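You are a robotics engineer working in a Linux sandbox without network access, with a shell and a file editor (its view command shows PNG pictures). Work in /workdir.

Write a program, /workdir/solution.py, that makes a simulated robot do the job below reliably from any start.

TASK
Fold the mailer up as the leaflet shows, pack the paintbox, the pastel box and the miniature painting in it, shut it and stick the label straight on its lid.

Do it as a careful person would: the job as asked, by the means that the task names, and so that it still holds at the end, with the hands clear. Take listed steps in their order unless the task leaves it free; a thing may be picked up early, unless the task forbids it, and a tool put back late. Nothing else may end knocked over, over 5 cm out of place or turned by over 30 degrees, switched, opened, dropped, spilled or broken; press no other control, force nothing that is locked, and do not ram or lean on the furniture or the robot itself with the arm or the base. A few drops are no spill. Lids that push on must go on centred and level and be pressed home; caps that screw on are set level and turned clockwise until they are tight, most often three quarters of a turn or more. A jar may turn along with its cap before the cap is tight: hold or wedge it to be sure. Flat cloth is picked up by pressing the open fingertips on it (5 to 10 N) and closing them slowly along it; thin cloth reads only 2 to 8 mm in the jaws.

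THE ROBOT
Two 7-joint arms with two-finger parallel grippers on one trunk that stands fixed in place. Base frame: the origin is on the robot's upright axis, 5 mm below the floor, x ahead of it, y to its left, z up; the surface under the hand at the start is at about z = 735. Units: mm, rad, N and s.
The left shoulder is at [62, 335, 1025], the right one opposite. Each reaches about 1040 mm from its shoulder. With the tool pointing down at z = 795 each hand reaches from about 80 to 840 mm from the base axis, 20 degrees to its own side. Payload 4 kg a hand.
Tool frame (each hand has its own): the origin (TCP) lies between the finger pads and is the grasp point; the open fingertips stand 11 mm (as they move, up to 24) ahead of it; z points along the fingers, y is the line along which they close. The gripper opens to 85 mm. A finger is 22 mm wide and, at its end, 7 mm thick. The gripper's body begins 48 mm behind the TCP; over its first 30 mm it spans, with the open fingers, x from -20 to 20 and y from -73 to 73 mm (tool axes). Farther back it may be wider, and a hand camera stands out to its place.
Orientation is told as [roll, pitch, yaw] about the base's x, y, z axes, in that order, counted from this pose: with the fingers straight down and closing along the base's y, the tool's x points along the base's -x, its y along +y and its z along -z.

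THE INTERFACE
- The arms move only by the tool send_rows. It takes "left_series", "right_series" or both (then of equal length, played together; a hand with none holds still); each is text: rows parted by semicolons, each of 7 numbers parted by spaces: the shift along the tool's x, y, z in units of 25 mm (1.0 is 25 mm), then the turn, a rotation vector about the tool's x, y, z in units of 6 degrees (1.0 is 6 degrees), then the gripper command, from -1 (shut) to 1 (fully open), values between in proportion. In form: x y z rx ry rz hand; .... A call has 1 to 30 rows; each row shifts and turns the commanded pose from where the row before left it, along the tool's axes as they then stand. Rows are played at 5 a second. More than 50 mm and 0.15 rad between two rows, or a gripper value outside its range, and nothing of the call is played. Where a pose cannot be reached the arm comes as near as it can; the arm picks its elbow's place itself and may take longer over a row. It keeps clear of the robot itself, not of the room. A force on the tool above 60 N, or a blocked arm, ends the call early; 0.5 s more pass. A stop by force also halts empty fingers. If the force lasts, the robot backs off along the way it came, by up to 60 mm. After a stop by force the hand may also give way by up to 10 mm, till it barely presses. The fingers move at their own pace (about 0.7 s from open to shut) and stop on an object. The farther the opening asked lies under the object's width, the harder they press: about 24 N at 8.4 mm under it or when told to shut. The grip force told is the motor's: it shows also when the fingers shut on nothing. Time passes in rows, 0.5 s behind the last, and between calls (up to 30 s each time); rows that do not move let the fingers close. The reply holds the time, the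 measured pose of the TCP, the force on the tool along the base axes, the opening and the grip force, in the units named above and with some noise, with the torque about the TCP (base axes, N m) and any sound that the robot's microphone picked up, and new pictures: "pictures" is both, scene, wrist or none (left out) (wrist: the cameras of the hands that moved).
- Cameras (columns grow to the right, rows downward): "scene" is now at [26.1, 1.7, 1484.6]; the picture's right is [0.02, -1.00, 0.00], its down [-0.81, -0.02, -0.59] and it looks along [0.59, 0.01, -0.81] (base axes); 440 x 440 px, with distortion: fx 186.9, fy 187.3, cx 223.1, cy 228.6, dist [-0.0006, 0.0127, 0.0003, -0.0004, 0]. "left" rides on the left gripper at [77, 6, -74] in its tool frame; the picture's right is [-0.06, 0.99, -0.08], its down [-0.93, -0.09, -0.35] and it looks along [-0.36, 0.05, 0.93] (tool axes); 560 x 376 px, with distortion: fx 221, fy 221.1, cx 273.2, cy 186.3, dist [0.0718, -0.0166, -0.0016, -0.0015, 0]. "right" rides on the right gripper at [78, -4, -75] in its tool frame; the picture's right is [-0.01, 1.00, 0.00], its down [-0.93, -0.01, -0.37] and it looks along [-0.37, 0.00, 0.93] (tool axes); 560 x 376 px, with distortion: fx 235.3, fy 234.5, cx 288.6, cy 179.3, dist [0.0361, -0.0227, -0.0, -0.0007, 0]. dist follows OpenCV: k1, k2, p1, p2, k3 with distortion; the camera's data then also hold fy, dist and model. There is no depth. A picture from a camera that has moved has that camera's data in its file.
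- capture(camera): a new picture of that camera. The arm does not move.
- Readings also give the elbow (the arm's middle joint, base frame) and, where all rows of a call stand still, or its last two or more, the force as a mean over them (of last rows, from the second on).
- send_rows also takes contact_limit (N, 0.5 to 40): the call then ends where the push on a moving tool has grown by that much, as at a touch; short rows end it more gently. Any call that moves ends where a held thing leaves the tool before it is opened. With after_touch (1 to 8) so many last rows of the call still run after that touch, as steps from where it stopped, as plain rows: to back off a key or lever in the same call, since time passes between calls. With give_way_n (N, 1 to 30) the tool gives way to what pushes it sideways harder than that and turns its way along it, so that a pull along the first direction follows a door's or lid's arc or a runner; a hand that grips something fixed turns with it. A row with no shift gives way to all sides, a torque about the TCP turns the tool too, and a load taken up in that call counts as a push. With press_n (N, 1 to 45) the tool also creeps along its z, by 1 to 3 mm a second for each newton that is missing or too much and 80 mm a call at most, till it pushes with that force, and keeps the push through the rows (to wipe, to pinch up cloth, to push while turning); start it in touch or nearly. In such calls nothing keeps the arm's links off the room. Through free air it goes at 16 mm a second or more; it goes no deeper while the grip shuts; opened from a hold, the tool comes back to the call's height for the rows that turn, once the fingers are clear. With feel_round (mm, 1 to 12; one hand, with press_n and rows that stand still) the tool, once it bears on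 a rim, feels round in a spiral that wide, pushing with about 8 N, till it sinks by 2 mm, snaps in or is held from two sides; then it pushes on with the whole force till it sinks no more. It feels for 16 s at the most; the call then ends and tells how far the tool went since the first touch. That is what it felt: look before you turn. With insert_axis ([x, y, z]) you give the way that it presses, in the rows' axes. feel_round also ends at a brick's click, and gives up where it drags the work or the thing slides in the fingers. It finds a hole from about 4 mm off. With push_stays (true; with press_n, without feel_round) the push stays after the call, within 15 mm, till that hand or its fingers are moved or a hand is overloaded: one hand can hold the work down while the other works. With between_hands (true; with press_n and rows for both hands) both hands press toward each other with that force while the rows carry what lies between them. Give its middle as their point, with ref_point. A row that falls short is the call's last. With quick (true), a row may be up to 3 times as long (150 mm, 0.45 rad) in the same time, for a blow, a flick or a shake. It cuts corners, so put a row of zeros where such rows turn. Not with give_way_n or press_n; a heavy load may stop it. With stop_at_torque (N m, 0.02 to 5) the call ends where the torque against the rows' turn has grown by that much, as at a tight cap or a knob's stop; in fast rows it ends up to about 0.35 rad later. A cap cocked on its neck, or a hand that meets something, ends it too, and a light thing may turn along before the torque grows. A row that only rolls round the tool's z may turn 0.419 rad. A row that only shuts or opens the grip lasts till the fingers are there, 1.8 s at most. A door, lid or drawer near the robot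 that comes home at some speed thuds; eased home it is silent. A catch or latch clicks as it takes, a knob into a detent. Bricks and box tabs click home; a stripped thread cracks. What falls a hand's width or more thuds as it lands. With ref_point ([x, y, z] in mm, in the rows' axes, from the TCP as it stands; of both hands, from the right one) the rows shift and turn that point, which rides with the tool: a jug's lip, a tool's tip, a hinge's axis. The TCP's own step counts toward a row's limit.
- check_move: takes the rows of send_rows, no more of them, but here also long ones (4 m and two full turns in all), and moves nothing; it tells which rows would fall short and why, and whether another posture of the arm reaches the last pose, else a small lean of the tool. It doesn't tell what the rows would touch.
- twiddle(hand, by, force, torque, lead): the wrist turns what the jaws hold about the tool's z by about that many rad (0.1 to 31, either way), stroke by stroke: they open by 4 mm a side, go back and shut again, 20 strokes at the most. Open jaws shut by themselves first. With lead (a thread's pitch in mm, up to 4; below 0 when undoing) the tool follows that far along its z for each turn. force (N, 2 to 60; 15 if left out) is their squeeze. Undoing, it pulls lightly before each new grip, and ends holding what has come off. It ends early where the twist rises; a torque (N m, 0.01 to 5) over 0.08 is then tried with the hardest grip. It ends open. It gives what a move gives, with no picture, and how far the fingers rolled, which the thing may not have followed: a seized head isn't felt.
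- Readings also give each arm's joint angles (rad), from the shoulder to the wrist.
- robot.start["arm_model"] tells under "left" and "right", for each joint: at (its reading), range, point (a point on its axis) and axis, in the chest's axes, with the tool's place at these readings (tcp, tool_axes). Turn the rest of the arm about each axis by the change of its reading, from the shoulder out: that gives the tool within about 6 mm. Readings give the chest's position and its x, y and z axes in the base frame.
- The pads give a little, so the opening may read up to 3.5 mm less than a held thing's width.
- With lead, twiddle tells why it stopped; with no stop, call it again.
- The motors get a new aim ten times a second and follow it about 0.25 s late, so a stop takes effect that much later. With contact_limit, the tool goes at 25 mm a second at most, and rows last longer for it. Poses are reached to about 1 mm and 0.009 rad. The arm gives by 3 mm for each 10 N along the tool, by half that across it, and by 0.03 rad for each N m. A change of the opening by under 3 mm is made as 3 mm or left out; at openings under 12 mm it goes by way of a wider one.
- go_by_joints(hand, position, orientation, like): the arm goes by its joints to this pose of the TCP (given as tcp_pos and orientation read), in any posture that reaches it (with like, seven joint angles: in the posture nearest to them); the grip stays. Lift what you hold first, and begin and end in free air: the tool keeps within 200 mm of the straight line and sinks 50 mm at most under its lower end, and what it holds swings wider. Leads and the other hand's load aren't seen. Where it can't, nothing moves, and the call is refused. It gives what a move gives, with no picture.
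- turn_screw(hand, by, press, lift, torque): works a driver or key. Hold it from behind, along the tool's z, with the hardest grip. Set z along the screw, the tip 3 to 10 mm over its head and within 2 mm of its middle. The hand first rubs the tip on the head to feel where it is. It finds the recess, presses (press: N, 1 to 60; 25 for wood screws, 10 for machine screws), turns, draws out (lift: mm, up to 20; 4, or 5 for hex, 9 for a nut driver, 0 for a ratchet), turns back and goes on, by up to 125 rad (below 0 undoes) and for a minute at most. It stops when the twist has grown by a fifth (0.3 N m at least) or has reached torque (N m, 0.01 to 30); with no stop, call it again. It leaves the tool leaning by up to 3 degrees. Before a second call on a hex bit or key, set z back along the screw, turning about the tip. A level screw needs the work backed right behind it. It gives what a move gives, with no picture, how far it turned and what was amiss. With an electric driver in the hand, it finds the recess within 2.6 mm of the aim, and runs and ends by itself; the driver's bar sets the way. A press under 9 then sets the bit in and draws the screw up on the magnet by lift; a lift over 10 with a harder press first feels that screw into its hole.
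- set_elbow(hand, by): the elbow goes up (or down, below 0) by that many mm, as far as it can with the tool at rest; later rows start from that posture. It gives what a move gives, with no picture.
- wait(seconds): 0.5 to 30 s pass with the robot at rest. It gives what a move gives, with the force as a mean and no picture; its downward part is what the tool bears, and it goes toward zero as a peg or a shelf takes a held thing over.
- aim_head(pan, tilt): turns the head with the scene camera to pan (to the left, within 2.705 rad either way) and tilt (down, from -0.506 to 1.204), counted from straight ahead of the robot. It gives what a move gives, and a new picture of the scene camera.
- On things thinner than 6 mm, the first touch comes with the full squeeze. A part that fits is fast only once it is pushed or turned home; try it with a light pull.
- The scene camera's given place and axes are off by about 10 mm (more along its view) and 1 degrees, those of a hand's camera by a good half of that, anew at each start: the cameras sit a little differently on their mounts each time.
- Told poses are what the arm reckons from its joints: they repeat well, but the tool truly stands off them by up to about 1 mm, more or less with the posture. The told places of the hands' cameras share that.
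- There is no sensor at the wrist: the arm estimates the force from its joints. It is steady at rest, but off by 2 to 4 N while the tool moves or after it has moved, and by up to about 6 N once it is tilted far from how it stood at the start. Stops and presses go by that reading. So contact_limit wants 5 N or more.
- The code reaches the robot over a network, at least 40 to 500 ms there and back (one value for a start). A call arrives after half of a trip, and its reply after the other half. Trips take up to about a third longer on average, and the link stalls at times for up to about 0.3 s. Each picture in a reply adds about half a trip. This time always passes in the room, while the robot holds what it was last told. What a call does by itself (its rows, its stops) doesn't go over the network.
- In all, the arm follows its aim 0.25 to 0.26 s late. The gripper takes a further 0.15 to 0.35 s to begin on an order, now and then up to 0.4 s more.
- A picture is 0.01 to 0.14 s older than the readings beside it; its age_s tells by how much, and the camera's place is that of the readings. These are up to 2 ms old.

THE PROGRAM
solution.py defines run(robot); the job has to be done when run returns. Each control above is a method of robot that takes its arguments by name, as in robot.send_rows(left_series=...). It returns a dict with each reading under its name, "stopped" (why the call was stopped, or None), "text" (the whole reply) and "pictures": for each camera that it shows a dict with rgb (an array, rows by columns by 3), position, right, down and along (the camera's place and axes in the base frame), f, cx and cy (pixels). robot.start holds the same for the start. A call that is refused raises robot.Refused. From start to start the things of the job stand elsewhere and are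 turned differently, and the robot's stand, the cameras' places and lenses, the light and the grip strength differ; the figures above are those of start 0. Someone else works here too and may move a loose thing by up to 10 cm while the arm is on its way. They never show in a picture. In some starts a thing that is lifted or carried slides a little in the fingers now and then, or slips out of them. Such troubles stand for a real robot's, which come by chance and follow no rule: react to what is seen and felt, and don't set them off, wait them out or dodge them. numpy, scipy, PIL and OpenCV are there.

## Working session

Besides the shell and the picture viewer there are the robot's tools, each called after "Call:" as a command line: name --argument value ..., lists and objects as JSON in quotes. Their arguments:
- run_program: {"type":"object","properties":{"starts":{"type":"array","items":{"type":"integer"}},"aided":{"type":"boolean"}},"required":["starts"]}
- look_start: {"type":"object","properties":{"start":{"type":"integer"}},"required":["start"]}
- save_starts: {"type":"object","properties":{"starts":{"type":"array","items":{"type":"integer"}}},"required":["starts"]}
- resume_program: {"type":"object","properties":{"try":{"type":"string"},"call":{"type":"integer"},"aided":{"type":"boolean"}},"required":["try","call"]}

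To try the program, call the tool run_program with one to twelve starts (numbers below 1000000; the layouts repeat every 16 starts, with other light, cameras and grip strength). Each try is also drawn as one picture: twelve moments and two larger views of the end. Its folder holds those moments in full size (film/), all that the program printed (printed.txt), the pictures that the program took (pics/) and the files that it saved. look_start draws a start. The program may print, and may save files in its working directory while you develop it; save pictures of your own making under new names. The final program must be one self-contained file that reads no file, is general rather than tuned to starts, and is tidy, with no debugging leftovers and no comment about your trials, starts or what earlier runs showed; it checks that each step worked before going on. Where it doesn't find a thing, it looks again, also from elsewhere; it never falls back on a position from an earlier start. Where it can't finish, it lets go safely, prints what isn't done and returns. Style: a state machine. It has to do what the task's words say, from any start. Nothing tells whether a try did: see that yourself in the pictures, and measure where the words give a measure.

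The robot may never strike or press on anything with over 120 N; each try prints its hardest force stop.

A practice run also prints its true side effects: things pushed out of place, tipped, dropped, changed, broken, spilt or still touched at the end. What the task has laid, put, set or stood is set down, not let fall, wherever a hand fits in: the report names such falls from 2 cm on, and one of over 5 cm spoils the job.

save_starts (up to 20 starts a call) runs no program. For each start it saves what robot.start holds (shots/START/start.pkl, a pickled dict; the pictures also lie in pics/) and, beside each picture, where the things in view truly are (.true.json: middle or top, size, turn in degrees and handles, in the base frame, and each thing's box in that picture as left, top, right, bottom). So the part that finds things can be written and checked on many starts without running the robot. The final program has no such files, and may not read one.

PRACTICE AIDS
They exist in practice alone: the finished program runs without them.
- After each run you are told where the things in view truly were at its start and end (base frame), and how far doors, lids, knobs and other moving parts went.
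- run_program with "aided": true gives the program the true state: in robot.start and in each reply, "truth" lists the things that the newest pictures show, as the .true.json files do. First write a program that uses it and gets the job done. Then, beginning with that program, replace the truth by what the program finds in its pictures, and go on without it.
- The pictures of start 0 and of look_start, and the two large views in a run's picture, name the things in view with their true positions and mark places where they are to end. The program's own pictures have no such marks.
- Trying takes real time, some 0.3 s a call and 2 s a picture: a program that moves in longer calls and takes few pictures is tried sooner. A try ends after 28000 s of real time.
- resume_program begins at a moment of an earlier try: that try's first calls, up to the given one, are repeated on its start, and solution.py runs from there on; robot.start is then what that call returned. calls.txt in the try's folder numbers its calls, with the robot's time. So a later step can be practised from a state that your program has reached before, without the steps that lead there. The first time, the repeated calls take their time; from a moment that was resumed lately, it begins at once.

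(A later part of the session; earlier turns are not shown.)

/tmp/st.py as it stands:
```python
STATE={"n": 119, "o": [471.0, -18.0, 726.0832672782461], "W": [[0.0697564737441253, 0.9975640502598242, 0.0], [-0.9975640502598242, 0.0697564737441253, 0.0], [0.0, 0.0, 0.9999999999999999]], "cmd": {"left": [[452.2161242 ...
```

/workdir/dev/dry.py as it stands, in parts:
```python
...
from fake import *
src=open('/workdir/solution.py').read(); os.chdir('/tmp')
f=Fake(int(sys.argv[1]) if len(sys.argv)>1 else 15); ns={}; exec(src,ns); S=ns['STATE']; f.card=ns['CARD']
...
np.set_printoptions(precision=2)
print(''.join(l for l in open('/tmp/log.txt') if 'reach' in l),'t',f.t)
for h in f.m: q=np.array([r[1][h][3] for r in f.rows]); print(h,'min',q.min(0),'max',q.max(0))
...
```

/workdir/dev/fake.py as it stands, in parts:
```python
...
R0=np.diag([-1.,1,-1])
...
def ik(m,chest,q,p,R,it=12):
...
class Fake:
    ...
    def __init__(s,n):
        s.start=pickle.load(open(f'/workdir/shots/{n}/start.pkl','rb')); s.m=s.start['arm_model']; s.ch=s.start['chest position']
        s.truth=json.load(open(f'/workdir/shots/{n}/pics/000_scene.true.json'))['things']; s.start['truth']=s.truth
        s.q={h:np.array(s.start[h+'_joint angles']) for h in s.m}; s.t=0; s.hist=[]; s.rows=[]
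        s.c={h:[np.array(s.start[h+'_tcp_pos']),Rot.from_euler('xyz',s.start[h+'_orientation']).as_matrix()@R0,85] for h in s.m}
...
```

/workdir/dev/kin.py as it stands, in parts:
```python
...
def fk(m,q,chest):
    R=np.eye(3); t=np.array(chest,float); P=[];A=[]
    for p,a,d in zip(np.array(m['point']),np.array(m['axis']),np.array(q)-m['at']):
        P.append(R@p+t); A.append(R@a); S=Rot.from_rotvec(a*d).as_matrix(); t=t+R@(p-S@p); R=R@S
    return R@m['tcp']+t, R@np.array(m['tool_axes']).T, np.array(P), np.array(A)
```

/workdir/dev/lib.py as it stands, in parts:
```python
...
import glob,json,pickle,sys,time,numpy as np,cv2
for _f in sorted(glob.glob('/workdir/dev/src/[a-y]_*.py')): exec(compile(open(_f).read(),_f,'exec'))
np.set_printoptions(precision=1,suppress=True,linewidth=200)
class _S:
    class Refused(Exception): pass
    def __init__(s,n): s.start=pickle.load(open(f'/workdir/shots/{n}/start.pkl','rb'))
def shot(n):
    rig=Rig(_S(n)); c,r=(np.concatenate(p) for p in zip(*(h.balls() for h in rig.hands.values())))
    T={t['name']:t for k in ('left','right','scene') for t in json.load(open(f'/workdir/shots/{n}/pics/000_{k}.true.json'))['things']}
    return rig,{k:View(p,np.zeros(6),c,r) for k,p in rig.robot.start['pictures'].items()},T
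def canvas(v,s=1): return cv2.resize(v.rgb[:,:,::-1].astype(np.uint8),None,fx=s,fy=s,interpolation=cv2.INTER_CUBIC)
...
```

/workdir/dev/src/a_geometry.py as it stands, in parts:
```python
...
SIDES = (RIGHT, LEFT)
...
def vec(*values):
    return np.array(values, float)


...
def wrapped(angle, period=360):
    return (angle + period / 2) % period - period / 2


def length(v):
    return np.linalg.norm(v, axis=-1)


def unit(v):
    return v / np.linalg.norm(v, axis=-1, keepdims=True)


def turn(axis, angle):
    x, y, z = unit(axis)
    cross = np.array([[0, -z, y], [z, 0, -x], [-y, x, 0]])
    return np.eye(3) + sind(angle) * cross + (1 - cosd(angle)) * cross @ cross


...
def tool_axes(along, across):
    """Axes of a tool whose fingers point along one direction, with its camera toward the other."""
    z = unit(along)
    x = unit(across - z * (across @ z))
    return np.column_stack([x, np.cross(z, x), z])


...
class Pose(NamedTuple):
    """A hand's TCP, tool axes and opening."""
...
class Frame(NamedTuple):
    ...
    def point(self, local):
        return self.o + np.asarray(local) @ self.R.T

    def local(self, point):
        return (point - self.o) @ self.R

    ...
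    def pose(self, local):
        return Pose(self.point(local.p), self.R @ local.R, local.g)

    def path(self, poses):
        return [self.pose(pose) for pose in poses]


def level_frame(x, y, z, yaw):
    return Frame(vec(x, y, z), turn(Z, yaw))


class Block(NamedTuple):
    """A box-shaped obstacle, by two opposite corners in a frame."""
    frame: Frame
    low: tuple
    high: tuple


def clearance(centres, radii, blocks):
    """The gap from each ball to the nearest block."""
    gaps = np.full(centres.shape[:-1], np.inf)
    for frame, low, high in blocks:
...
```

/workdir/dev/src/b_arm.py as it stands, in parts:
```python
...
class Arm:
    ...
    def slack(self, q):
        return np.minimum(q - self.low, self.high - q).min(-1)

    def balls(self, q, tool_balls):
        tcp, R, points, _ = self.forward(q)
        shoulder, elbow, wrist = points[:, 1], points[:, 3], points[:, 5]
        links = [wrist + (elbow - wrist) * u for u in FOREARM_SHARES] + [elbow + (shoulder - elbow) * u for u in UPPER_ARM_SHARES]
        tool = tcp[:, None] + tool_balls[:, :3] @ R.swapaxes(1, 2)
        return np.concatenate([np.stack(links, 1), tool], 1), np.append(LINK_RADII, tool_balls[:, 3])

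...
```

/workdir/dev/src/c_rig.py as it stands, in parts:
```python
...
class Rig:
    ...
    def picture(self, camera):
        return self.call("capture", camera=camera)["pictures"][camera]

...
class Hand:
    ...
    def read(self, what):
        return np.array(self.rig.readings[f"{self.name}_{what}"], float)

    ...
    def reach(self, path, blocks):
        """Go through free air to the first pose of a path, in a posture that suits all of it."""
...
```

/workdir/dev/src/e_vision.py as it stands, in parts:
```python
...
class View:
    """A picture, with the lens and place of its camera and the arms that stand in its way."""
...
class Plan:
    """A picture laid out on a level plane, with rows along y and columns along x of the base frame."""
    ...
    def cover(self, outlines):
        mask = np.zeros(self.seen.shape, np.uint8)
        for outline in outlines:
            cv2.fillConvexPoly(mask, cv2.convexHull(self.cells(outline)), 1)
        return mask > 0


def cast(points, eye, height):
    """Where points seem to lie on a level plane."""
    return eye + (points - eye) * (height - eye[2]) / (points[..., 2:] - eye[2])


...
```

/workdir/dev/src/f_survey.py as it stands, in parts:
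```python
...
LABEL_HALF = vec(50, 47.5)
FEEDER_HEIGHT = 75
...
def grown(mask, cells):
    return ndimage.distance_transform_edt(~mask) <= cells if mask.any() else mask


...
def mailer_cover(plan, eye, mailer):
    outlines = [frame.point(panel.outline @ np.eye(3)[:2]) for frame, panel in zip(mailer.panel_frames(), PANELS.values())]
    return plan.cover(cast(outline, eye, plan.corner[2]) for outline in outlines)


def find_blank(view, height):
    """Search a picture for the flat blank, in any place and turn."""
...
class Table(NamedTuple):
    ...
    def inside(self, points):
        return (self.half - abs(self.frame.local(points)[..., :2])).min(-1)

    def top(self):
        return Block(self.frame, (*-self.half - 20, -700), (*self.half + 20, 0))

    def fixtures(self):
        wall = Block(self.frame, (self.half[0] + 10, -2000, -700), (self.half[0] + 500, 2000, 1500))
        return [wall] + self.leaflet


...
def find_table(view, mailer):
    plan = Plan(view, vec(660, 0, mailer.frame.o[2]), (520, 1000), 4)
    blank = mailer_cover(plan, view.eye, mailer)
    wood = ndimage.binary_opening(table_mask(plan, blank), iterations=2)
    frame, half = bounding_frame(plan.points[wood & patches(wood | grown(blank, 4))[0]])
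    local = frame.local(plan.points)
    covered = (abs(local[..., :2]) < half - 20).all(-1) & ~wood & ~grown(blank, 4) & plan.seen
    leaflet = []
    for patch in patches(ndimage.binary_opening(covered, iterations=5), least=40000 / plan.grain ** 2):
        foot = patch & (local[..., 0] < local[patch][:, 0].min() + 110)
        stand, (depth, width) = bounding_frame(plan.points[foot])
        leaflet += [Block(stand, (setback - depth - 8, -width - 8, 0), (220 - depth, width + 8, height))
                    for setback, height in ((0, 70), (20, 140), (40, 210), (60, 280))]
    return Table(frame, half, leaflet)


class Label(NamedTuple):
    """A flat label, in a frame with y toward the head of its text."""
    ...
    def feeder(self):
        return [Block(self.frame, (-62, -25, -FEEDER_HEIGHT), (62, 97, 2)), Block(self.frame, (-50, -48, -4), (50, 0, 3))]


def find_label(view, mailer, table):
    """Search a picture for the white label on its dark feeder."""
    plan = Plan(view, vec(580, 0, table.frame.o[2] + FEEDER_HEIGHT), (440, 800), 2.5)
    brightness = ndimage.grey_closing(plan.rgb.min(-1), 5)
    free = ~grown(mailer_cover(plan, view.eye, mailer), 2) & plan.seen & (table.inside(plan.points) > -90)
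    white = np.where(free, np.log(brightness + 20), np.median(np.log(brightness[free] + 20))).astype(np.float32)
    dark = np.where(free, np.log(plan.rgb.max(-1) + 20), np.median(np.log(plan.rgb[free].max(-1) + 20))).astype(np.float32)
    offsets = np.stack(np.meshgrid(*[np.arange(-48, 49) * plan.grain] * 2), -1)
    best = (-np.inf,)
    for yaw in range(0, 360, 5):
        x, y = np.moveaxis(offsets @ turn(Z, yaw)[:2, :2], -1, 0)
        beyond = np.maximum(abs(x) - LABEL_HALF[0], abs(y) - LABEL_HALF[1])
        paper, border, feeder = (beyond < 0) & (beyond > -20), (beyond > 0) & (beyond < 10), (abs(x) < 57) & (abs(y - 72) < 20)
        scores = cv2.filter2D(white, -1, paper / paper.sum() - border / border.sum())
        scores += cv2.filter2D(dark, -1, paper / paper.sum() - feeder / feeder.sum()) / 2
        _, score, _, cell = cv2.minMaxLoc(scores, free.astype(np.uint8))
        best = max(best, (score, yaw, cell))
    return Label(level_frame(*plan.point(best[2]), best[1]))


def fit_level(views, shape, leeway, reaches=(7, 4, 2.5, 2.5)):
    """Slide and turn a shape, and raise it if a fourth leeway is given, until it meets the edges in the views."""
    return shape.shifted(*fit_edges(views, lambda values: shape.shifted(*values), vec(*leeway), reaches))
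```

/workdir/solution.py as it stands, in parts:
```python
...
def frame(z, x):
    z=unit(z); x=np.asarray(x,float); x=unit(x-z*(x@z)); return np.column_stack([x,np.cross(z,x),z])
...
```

View /tmp/m.png

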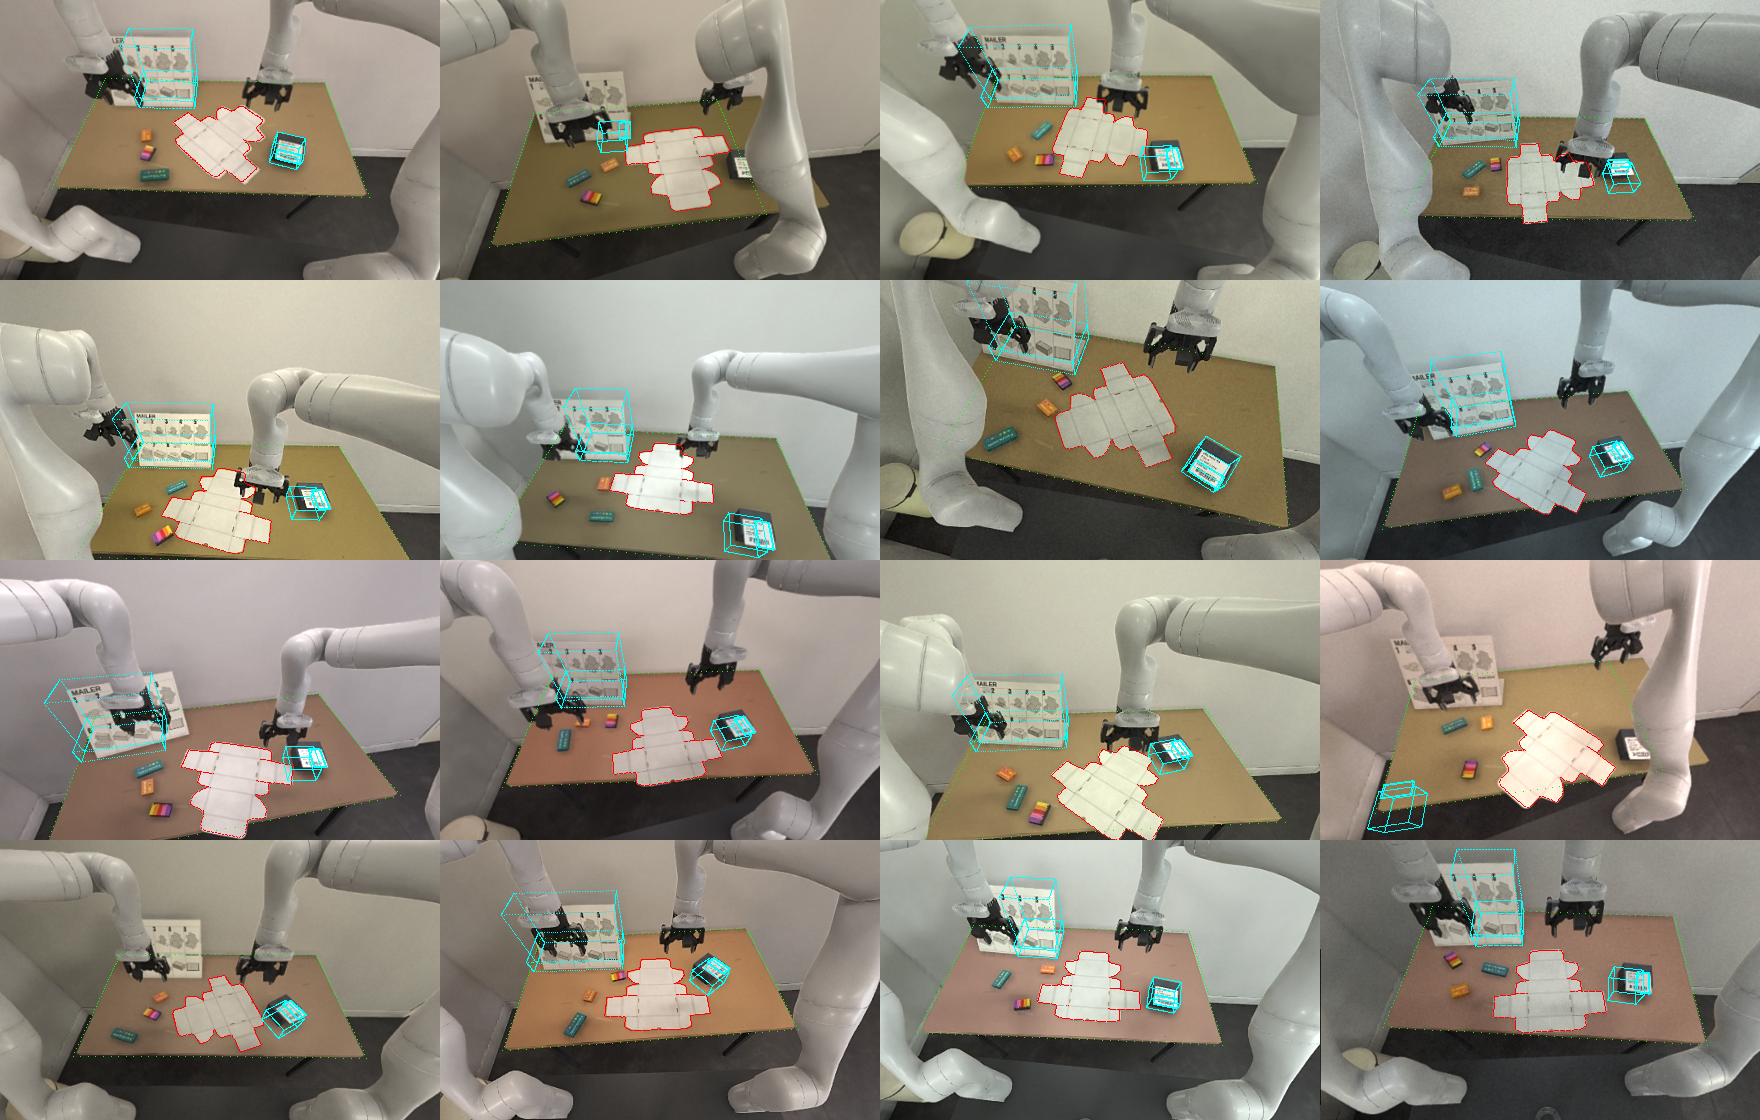

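```bash
cd /workdir/dev/src && python3 - <<'E'
s=open('f_survey.py').read()
a=s.index('def find_label'); b=s.index('def fit_level')
s=s[:a]+'''def find_label(view, mailer, table):
    """Search a picture for the white label, and tell by the dark feeder under it which way it faces."""
    plan = Plan(view, vec(580, 0, table.frame.o[2] + FEEDER_HEIGHT), (440, 800), 2.5)
    free = ~grown(mailer_cover(plan, view.eye, mailer), 2) & plan.seen & (table.inside(plan.points) > -90)
    white, light = np.log(ndimage.grey_closing(plan.rgb.min(-1), 5) + 20), np.log(plan.rgb.max(-1) + 20)
    white[~free] = np.median(white[free])
    offsets = np.stack(np.meshgrid(*[np.arange(-34, 35) * plan.grain] * 2), -1)
    found = []
    for yaw in range(0, 90, 5):
        beyond = abs(offsets @ turn(Z, yaw)[:2, :2]).max(-1) - LABEL_HALF.mean()
        paper, border = abs(beyond + 10) < 10, abs(beyond - 5) < 5
        contrasts = cv2.filter2D(white, -1, paper / paper.sum() - border / border.sum())
        _, contrast, _, cell = cv2.minMaxLoc(contrasts, free.astype(np.uint8))
        for facing in range(yaw, 360, 90):
            label = Label(level_frame(*plan.point(cell), facing))
            feeder, sheet = (plan.cover([cast(block.corners(), view.eye, plan.corner[2])]) for block in label.feeder())
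            found.append((contrast + light[sheet].mean() - light[feeder & ~sheet].mean(), label))
    return max(found, key=lambda entry: entry[0])[1]


'''+s[b:]
s=s.replace("(-50, -48, -4), (50, 0, 3))","(-50, -48, -3), (50, 48, 2))")
open('f_survey.py','w').write(s)
s=open('a_geometry.py').read()
s=s.replace('''    high: tuple

''','''    high: tuple

    def corners(self):
        return self.frame.point(list(product(*zip(self.low, self.high))))

''')
open('a_geometry.py','w').write(s)
E
cat > z_dev.py <<'E'


# DEV
import sys as _sys, time as _time, traceback as _tb
array = np.array
_LOG = open('log.txt', 'w'); _DATA = open('data.txt', 'w'); _SHOTS = open('shots.txt', 'w')
np.set_printoptions(precision=1, suppress=True, linewidth=250)
def _repr(x):
    with np.printoptions(precision=12, threshold=10**6, linewidth=10**6): return ' '.join(repr(x).split())
def log(*a): print(*a, file=_LOG, flush=True)
def _short(n): return ''.join(w[0] for w in n.split()[1:]).upper()
def _mine(k):
    if isinstance(k, str): return _short('m ' + k)
    return NAMES[k[1]][0].upper() + (k[2][0].upper() + 'E' if k[0] == EAR else 'LW' if k[0] == WING else _short('m ' + k[0]))
class _Spy:
    def __init__(s, robot):
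        s.robot, s.Refused, s.start, s.n, s.job, s.t0, s.truth, s.t = robot, robot.Refused, dict(robot.start), 0, None, _time.time(), {}, 0
    def __getattr__(s, name):
        def call(**k):
            try: r = getattr(s.robot, name)(**k)
            except s.Refused as e: log('   refused', name, e); raise
            s.n += 1; s.t = r.get('t', s.t)
            extra = [l for l in r['text'].split('\n') if not l.startswith(('t:', 'left_', 'right_', 'chest', 'head', 'taken', 'stops so')) and 'joints allow' not in l]
            if extra: log('   #', s.n, extra)
            if name == 'capture':
                s.truth = {t['name']: t for t in r.get('truth', [])}
                print(_repr(dict(n=s.n, camera=k['camera'], truth=s.truth, **s.snapshot())), file=_SHOTS, flush=True)
            elif _VERBOSE and s.job and getattr(s.job, 'mailer', None):
                j = s.job; j.rig.readings.update(r); f = j.mailer.frame; fr = _sys._getframe(); who = []
                while fr:
                    if isinstance(fr.f_locals.get('self'), Job): who.append('%s:%d' % (fr.f_code.co_name, fr.f_lineno))
                    fr = fr.f_back
                log('    .%d t%.0f %s %s' % (s.n, s.t, name[0], who[0]), *['%s%s F%s g%.1f s%.2f' % (h.name[0], f.local(h.pose.tip), (h.read('force') @ f.R).round().astype(int), h.pose.g, h.arm.slack(h.joints)) for h in j.hands.values() if h.name + '_series' in k or k.get('hand') == h.name])
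            return r
        return call
    def snapshot(s):
        j = s.job
        return dict(job={k: v for k, v in j.__dict__.items() if k not in ('rig', 'hands')}, aims={k: (h.aim, h.load.tolist()) for k, h in j.hands.items()},
                    readings={k: v for k, v in j.rig.readings.items() if k.startswith(('left_', 'right_', 'chest', 'arm_model'))})
    def compare(s, tag=''):
        m = s.job.mailer; T = s.truth; true = {_short(n): v['now'] for n, v in T.items() if 'now' in v}; mine = {_mine(k): v for k, v in m.angles.items()}
        t = ' '.join('%s=%.0f%s' % (k, mine.get(k, 0), '(%.0f)' % true[k] if k in true else '') for k in sorted({*true, *mine}) if abs(mine.get(k, 0)) > 1.5 or abs(true.get(k, 0)) > 1.5)
        e = 'err%s %.1f tilt%d' % (m.frame.local(vec(*T['mailer']['centre'])) - Z * 1.5, wrapped(T['mailer']['yaw'] - m.frame.yaw), T['mailer']['tilt']) if 'mailer' in T else ''
        log('  ', tag, '#%d' % s.n, m.frame.o, '%.1f' % m.frame.yaw, e, t)
def run(robot):
    global spy
    spy = _Spy(robot); saved = eval(_SAVED)
    if saved: spy.start = {**saved['readings'], **{k: v for k, v in spy.start.items() if k != 'arm_model'}}; spy.n = saved['n']
    job = spy.job = Job(spy)
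    if saved:
        job.__dict__.update(saved['job'])
        for k, (aim, load) in saved['aims'].items(): job.hands[k].aim, job.hands[k].load = aim, np.array(load).reshape(-1, 4)
    try: _main(job, saved)
    except Exception: log(_tb.format_exc())
    log('end #%d t%.0f real %.0f..%.0f cpu %.0f' % (spy.n, spy.t, spy.t0 % 1e5, _time.time() % 1e5, _time.process_time()))
E
cat > /workdir/dev/mk.sh <<'E'
#!/bin/bash
# mk.sh [try call] < extra code;  V=1 for a log of every call
cd /workdir
if [ -n "$1" ]; then echo "_SAVED=r'''$(grep -h "^{'n': $2," runs/$1_*/data.txt | head -1)'''" > /tmp/st.py; else echo "_SAVED='None'" > /tmp/st.py; fi
echo "_VERBOSE=${V:-1}" >> /tmp/st.py
cat dev/src/[a-z]_*.py /tmp/st.py - > solution.py; python3 -c "import ast;ast.parse(open('solution.py').read())"
E
cd /workdir
dev/mk.sh <<'E'
class Job:
    def __init__(self, robot):
        self.rig=Rig(robot); self.hands=self.rig.hands; self.mounts={k:np.zeros(6) for k in ('scene','left','right')}; self.mailer=None
    def view(self,camera):
        return View(self.rig.picture(camera),self.mounts[camera],*(np.concatenate(p) for p in zip(*(h.balls() for h in self.hands.values()))))
    def park(self,s,blocks):
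        self.hands[s].reach([Pose(vec(270,s*620,1030),tool_axes(-Z,-s*Y),85)],blocks)
    def look(self,s,target,height,heading,aside=0):
        h=self.hands[s]; across=turn(Z,heading)@X; home=(h.arm.points[1]-target)*(1,1,0)
        eye=target+Z*height+np.cross(Z,across)*aside+unit(home)*max(0,length(home)-500)*0.6
        R=tool_axes(target-eye,across)@turn(Y,16)
        h.reach([Pose(eye-R@vec(78,0,-75),R,85)],self.blocks()); return self.view(h.name)
    def blocks(self): return [self.table.top()]+self.table.fixtures()+self.label.feeder()
    def go(self):
        for s in SIDES: self.park(s,[Block(level_frame(0,0,0,0),(150,-1000,0),(1200,1000,830)),Block(level_frame(0,0,0,0),(680,-1000,0),(1200,1000,1020))])
        self.rig.call('aim_head',pan=0,tilt=0.92); self.rig.wait(0.5); v=self.view('scene')
        self.mailer=fit_level([v],find_blank(v,730),(15,15,4),(3,2.5)); self.table=find_table(v,self.mailer); self.label=find_label(v,self.mailer,self.table); spy.compare()
        T=dict(spy.truth)
        for s in SIDES:
            for heading,aside in ((150,70),(60,-70),(-30,70)):
                try: self.look(s,self.mailer.frame.point((0,70,0)),330,s*heading,s*aside)
                except Trouble as e: log('trouble',e)
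            if s>0: self.look(s,self.label.frame.o,230,90)
            else:
                for n in ('paintbox','pastel box','miniature painting'):
                    try: self.look(s,vec(*T[n]['centre']),230,-90)
                    except Trouble as e: log('trouble',e)
            self.park(s,self.blocks())
def _main(job,saved): job.go()
E
cat > dev/fake2.py <<'E'
# offline robot with the same IK as the real one; pictures come from the start
import sys,json,pickle,numpy as np
sys.path.insert(0,'/workdir/dev')
from fake import ik,fk,Rot,R0
class Fake:
    class Refused(Exception): pass
    def __init__(s,n):
        s.start=pickle.load(open(f'/workdir/shots/{n}/start.pkl','rb')); s.m=s.start['arm_model']; s.ch=s.start['chest position']
        s.truth=json.load(open(f'/workdir/shots/{n}/pics/000_scene.true.json'))['things']; s.t=0; s.set(s.start)
    def set(s,r):
        s.q={h:np.array(r[h+'_joint angles']) for h in s.m}
        s.c={h:[np.array(r[h+'_tcp_pos']),Rot.from_euler('xyz',r[h+'_orientation']).as_matrix()@R0,min(85,r[h+'_opening'])] for h in s.m}
    def reply(s,text='t:'):
        r=dict(t=s.t,text=text,stopped=None)
        for h in s.m: r.update({h+'_tcp_pos':s.c[h][0].tolist(),h+'_orientation':Rot.from_matrix(s.c[h][1]@R0).as_euler('xyz').tolist(),h+'_force':[0,0,0],h+'_opening':s.c[h][2],h+'_joint angles':s.q[h].tolist()})
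        return r
    def each(s): pass
    def send_rows(s,left_series=None,right_series=None,**kw):
        ser={h:np.array([r.split() for r in v.split(';')],float) for h,v in (('left',left_series),('right',right_series)) if v}
        for v in ser.values():
            if len(v)>30 or (np.linalg.norm(v[:,:3],axis=1)>2).any() or (np.linalg.norm(v[:,3:6],axis=1)*np.radians(6)>0.15).any(): raise s.Refused('row too long')
        for i in range(len(next(iter(ser.values())))):
            s.t+=0.2; text=''
            for h,v in ser.items():
                p,R,g=s.c[h]; r=v[i]; s.c[h]=[p+R@r[:3]*25,R@Rot.from_rotvec(r[3:6]*np.radians(6)).as_matrix(),(r[6]+1)*42.5]
                s.q[h],e,a=ik(s.m[h],s.ch,s.q[h],*s.c[h][:2])
                if e>3 or a>0.03:
                    text=f'{h} hand out of reach row {i} {e:.0f} {a:.2f} {s.q[h].round(2).tolist()}'; s.c[h][:2]=fk(s.m[h],s.q[h],s.ch)[:2]; s.c[h][1]=Rot.from_matrix(s.c[h][1]).as_matrix()
            s.each()
            if text: return s.reply(text)
        s.t+=0.8; return s.reply()
    def go_by_joints(s,hand,position,orientation,like):
        s.t+=1.5+3*abs(s.q[hand]-like).max(); s.q[hand]=np.array(like); s.c[hand][:2]=np.array(position),Rot.from_euler('xyz',orientation).as_matrix()@R0; return s.reply()
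    def capture(s,camera): return dict(text='t:',stopped=None,truth=s.truth,pictures=s.start['pictures'])
    def aim_head(s,**k): return s.reply()
    def wait(s,seconds): s.t+=seconds; return s.reply()
if __name__=='__main__':
    import os; src=open('/workdir/solution.py').read(); os.chdir('/tmp'); ns={}; exec(compile(src,'/workdir/solution.py','exec'),ns); ns['run'](Fake(int(sys.argv[1]))); print(open('/tmp/log.txt').read())
E
for n in 1 2; do python3 dev/fake2.py $n; done
```

```text
Traceback (most recent call last):
  File "/workdir/solution.py", line 972, in run
    try: _main(job, saved)
         ~~~~~^^^^^^^^^^^^
  File "/workdir/solution.py", line 1005, in _main
    def _main(job,saved): job.go()
                          ~~~~~~^^
  File "/workdir/solution.py", line 991, in go
    for s in SIDES: self.park(s,[Block(level_frame(0,0,0,0),(150,-1000,0),(1200,1000,830)),Block(level_frame(0,0,0,0),(680,-1000,0),(1200,1000,1020))])
                    ~~~~~~~~~^^^^^^^^^^^^^^^^^^^^^^^^^^^^^^^^^^^^^^^^^^^^^^^^^^^^^^^^^^^^^^^^^^^^^^^^^^^^^^^^^^^^^^^^^^^^^^^^^^^^^^^^^^^^^^^^^^^^^^^^^^
  File "/workdir/solution.py", line 983, in park
    self.hands[s].reach([Pose(vec(270,s*620,1030),tool_axes(-Z,-s*Y),85)],blocks)
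    ~~~~~~~~~~~~~~~~~~~^^^^^^^^^^^^^^^^^^^^^^^^^^^^^^^^^^^^^^^^^^^^^^^^^^^^^^^^^^
  File "/workdir/solution.py", line 494, in reach
    raise Trouble(f"the {self.name} arm has no free way to where it is needed")
Trouble: the right arm has no free way to where it is needed

end #0 t0 real 10286..10286 cpu 1

Traceback (most recent call last):
  File "/workdir/solution.py", line 972, in run
    try: _main(job, saved)
         ~~~~~^^^^^^^^^^^^
  File "/workdir/solution.py", line 1005, in _main
    def _main(job,saved): job.go()
                          ~~~~~~^^
  File "/workdir/solution.py", line 991, in go
    for s in SIDES: self.park(s,[Block(level_frame(0,0,0,0),(150,-1000,0),(1200,1000,830)),Block(level_frame(0,0,0,0),(680,-1000,0),(1200,1000,1020))])
                    ~~~~~~~~~^^^^^^^^^^^^^^^^^^^^^^^^^^^^^^^^^^^^^^^^^^^^^^^^^^^^^^^^^^^^^^^^^^^^^^^^^^^^^^^^^^^^^^^^^^^^^^^^^^^^^^^^^^^^^^^^^^^^^^^^^^
  File "/workdir/solution.py", line 983, in park
    self.hands[s].reach([Pose(vec(270,s*620,1030),tool_axes(-Z,-s*Y),85)],blocks)
    ~~~~~~~~~~~~~~~~~~~^^^^^^^^^^^^^^^^^^^^^^^^^^^^^^^^^^^^^^^^^^^^^^^^^^^^^^^^^^
  File "/workdir/solution.py", line 494, in reach
    raise Trouble(f"the {self.name} arm has no free way to where it is needed")
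Trouble: the right arm has no free way to where it is needed

end #0 t0 real 10286..10286 cpu 1
```

```bash
cd /workdir; sed -i 's/Pose(vec(270,s\*620,1030),tool_axes(-Z,-s\*Y),85)/Pose(vec(270,-s*620,1030),tool_axes(-Z,s*Y),85)/' solution.py; for n in 1 2 0 11; do python3 dev/fake2.py $n | cut -c1-200 | head -40; done
```

```text
    #5 [ 608.  -272.2  730. ] 82.2 err[ 3.6  4.5 -6.5] 0.8 tilt0 
    .6 t10 s look:988 r[-64.2  40.8 228.1] F[0 0 0] g85.0 s0.49
    .8 t14 s look:988 r[-65.7  44.5 228.1] F[0 0 0] g85.0 s0.76
    .10 t17 s look:988 r[ 64.2  99.2 228.1] F[0 0 0] g85.0 s0.81
    .12 t21 s look:988 r[-305.1  188.2  200.8] F[0 0 0] g85.0 s0.84
    .14 t23 s park:983 r[-390.6  287.4  289. ] F[0 0 0] g85.0 s0.71
    .15 t28 s look:988 l[154.9 147.9 246.9] F[0 0 0] g85.0 s0.87
    .17 t31 s look:988 l[144.2 144.  215. ] F[0 0 0] g85.0 s0.69
    .19 t35 g look:988 l[ 41.5 -17.  326.2] F[0 0 0] g85.0 s1.15
    .20 t39 g look:988 l[  5.7 160.3 226.1] F[0 0 0] g85.0 s0.74
    .21 t40 s look:988 l[  5.7 160.3 226.1] F[0 0 0] g85.0 s0.74
    .23 t44 g look:988 l[ 37.  -55.1 410.4] F[0 0 0] g85.0 s1.23
    .24 t48 g look:988 l[138.9  72.  332.3] F[0 0 0] g85.0 s0.92
    .25 t51 g look:988 l[511.8 116.8 126.1] F[0 0 0] g85.0 s0.86
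    .26 t52 s look:988 l[511.8 116.8 126.1] F[0 0 0] g85.0 s0.86
    .28 t54 s look:988 l[385.5  93.6 125.5] F[0 0 0] g85.0 s0.72
    .30 t55 s look:988 l[452.9 211.6 126.8] F[0 0 0] g85.0 s0.59
    .32 t59 s park:983 l[837.9 456.3 289. ] F[0 0 0] g85.0 s0.48
end #32 t59 real 10293..10294 cpu 2

    #9 [619.9 252.2 730. ] 179.8 err[29.9  0.3  1.5] 0.2 tilt0 
    .10 t25 s look:988 r[ 66.8 221.1 248.6] F[0 0 0] g85.0 s0.28
    .12 t28 s look:988 r[ 62.1 210.  214.3] F[0 0 0] g85.0 s0.77
    .14 t33 g look:988 r[-82.4  96.7 313.5] F[0 0 0] g85.0 s1.13
    .15 t37 g look:988 r[ 97.9  74.7 222.9] F[0 0 0] g85.0 s0.53
    .16 t38 s look:988 r[ 97.9  74.7 222.9] F[0 0 0] g85.0 s0.53
    .18 t43 g look:988 r[-135.   136.5  384.2] F[0 0 0] g85.0 s1.16
    .19 t47 g look:988 r[118.7 441.3 200.8] F[0 0 0] g85.0 s0.83
    .20 t49 s look:988 r[118.7 441.3 200.8] F[0 0 0] g85.0 s0.83
    .22 t52 s park:983 r[347.4 873.2 289. ] F[0 0 0] g85.0 s0.45
    .23 t55 s look:988 l[ 13.4  -8.  235.8] F[0 0 0] g85.0 s0.47
    .25 t58 s look:988 l[ 16.1  -6.6 221.9] F[0 0 0] g85.0 s0.49
    .27 t64 g look:988 l[-246.8   67.1  403.6] F[0 0 0] g85.0 s1.09
    .28 t69 g look:988 l[ 51.8 128.2 221.9] F[0 0 0] g85.0 s1.00
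    .29 t70 s look:988 l[ 51.8 128.2 221.9] F[0 0 0] g85.0 s1.00
    .31 t74 s look:988 l[  67.5 -259.9  135.3] F[0 0 0] g85.0 s0.92
    .33 t76 s look:988 l[ 225.9 -332.5  135.8] F[0 0 0] g85.0 s0.76
    .35 t78 s look:988 l[ 222.5 -186.5  135.8] F[0 0 0] g85.0 s0.58
    .37 t80 s park:983 l[ 351.  -366.8  289. ] F[0 0 0] g85.0 s0.59
end #37 t80 real 10294..10296 cpu 2

    #9 [550.4  94.4 730. ] -127.5 err[-1.3  7.3  5.5] 0.5 tilt0 
    .10 t24 s look:988 r[114.5 106.2 242.2] F[0 0 0] g85.0 s0.46
    .12 t27 s look:988 r[109.6 103.1 216.4] F[0 0 0] g85.0 s0.85
    .14 t32 g look:988 r[-111.6  166.3  350.2] F[0 0 0] g85.0 s1.11
    .15 t36 g look:988 r[ 24.4  -7.  220.5] F[0 0 0] g85.0 s0.60
    .16 t38 s look:988 r[ 24.4  -7.  220.5] F[0 0 0] g85.0 s0.60
    .18 t43 g look:988 r[-76.3 249.7 379.2] F[0 0 0] g85.0 s1.10
    .19 t48 g look:988 r[327.3 190.5 200.8] F[0 0 0] g85.0 s0.84
    .20 t49 s look:988 r[327.3 190.5 200.8] F[0 0 0] g85.0 s0.84
    .22 t52 s park:983 r[737.6 212.1 289. ] F[0 0 0] g85.0 s0.49
    .23 t55 s look:988 l[-58.5  -5.3 238.3] F[0 0 0] g85.0 s0.36
    .25 t59 s look:988 l[-55.1  -4.8 219.2] F[0 0 0] g85.0 s0.38
    .27 t65 g look:988 l[-134.3  257.6  334.6] F[0 0 0] g85.0 s1.09
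    .28 t70 g look:988 l[ 73.5  48.7 220.9] F[0 0 0] g85.0 s0.89
    .29 t71 s look:988 l[ 73.5  48.7 220.9] F[0 0 0] g85.0 s0.89
    .31 t75 s look:988 l[ -99.9 -321.5  139.8] F[0 0 0] g85.0 s0.38
    .33 t77 s look:988 l[-301.8 -222.1  138.9] F[0 0 0] g85.0 s0.93
    .35 t79 s look:988 l[-213.6 -275.1  138.8] F[0 0 0] g85.0 s0.76
    .37 t81 s park:983 l[-246.6 -542.3  289. ] F[0 0 0] g85.0 s0.62
end #37 t81 real 10296..10298 cpu 2

    #5 [ 432.2 -233.6  730. ] 30.4 err[-2.8  3.5  9.5] -0.4 tilt0 
    .6 t10 s look:988 r[-16.7   1.5 228.1] F[0 0 0] g85.0 s0.76
    .8 t14 s look:988 r[-20.7   2.6 228.1] F[0 0 0] g85.0 s0.64
    .10 t17 s look:988 r[ 16.7 138.5 228.1] F[0 0 0] g85.0 s0.74
    .12 t23 g look:988 r[ 177.6 -279.1  303.2] F[0 0 0] g85.0 s0.70
    .13 t28 g look:988 r[-304.  -192.9  200.8] F[0 0 0] g85.0 s0.30
    .14 t29 s look:988 r[-304.  -192.9  200.8] F[0 0 0] g85.0 s0.30
    .16 t33 g park:983 r[-335.4 -251.3  289. ] F[0 0 0] g85.0 s0.37
    .17 t34 s park:983 r[-335.4 -251.3  289. ] F[0 0 0] g85.0 s0.37
    .18 t38 s look:988 l[ 49.2 165.7 234.2] F[0 0 0] g85.0 s0.81
    .20 t42 s look:988 l[ 44.8 165.5 220.2] F[0 0 0] g85.0 s0.64
    .22 t47 g look:988 l[  38.3 -135.1  390.4] F[0 0 0] g85.0 s1.15
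    .23 t52 g look:988 l[-53.9  67.2 225.3] F[0 0 0] g85.0 s0.28
    .24 t53 s look:988 l[-53.9  67.2 225.3] F[0 0 0] g85.0 s0.28
    .26 t57 g look:988 l[ 191.2 -116.2  433.4] F[0 0 0] g85.0 s1.20
    .27 t62 g look:988 l[186.8  -7.8 403.7] F[0 0 0] g85.0 s0.93
    .28 t64 g look:988 l[420.4 313.  146.1] F[0 0 0] g85.0 s0.86
    .29 t66 s look:988 l[420.4 313.  146.1] F[0 0 0] g85.0 s0.86
    .31 t67 s look:988 l[323.1 219.2 143.2] F[0 0 0] g85.0 s0.75
    .33 t69 s look:988 l[225.8 377.5 143.8] F[0 0 0] g85.0 s0.55
    .35 t72 s park:983 l[292.  818.3 289. ] F[0 0 0] g85.0 s0.52
end #35 t72 real 10298..10299 cpu 2
```

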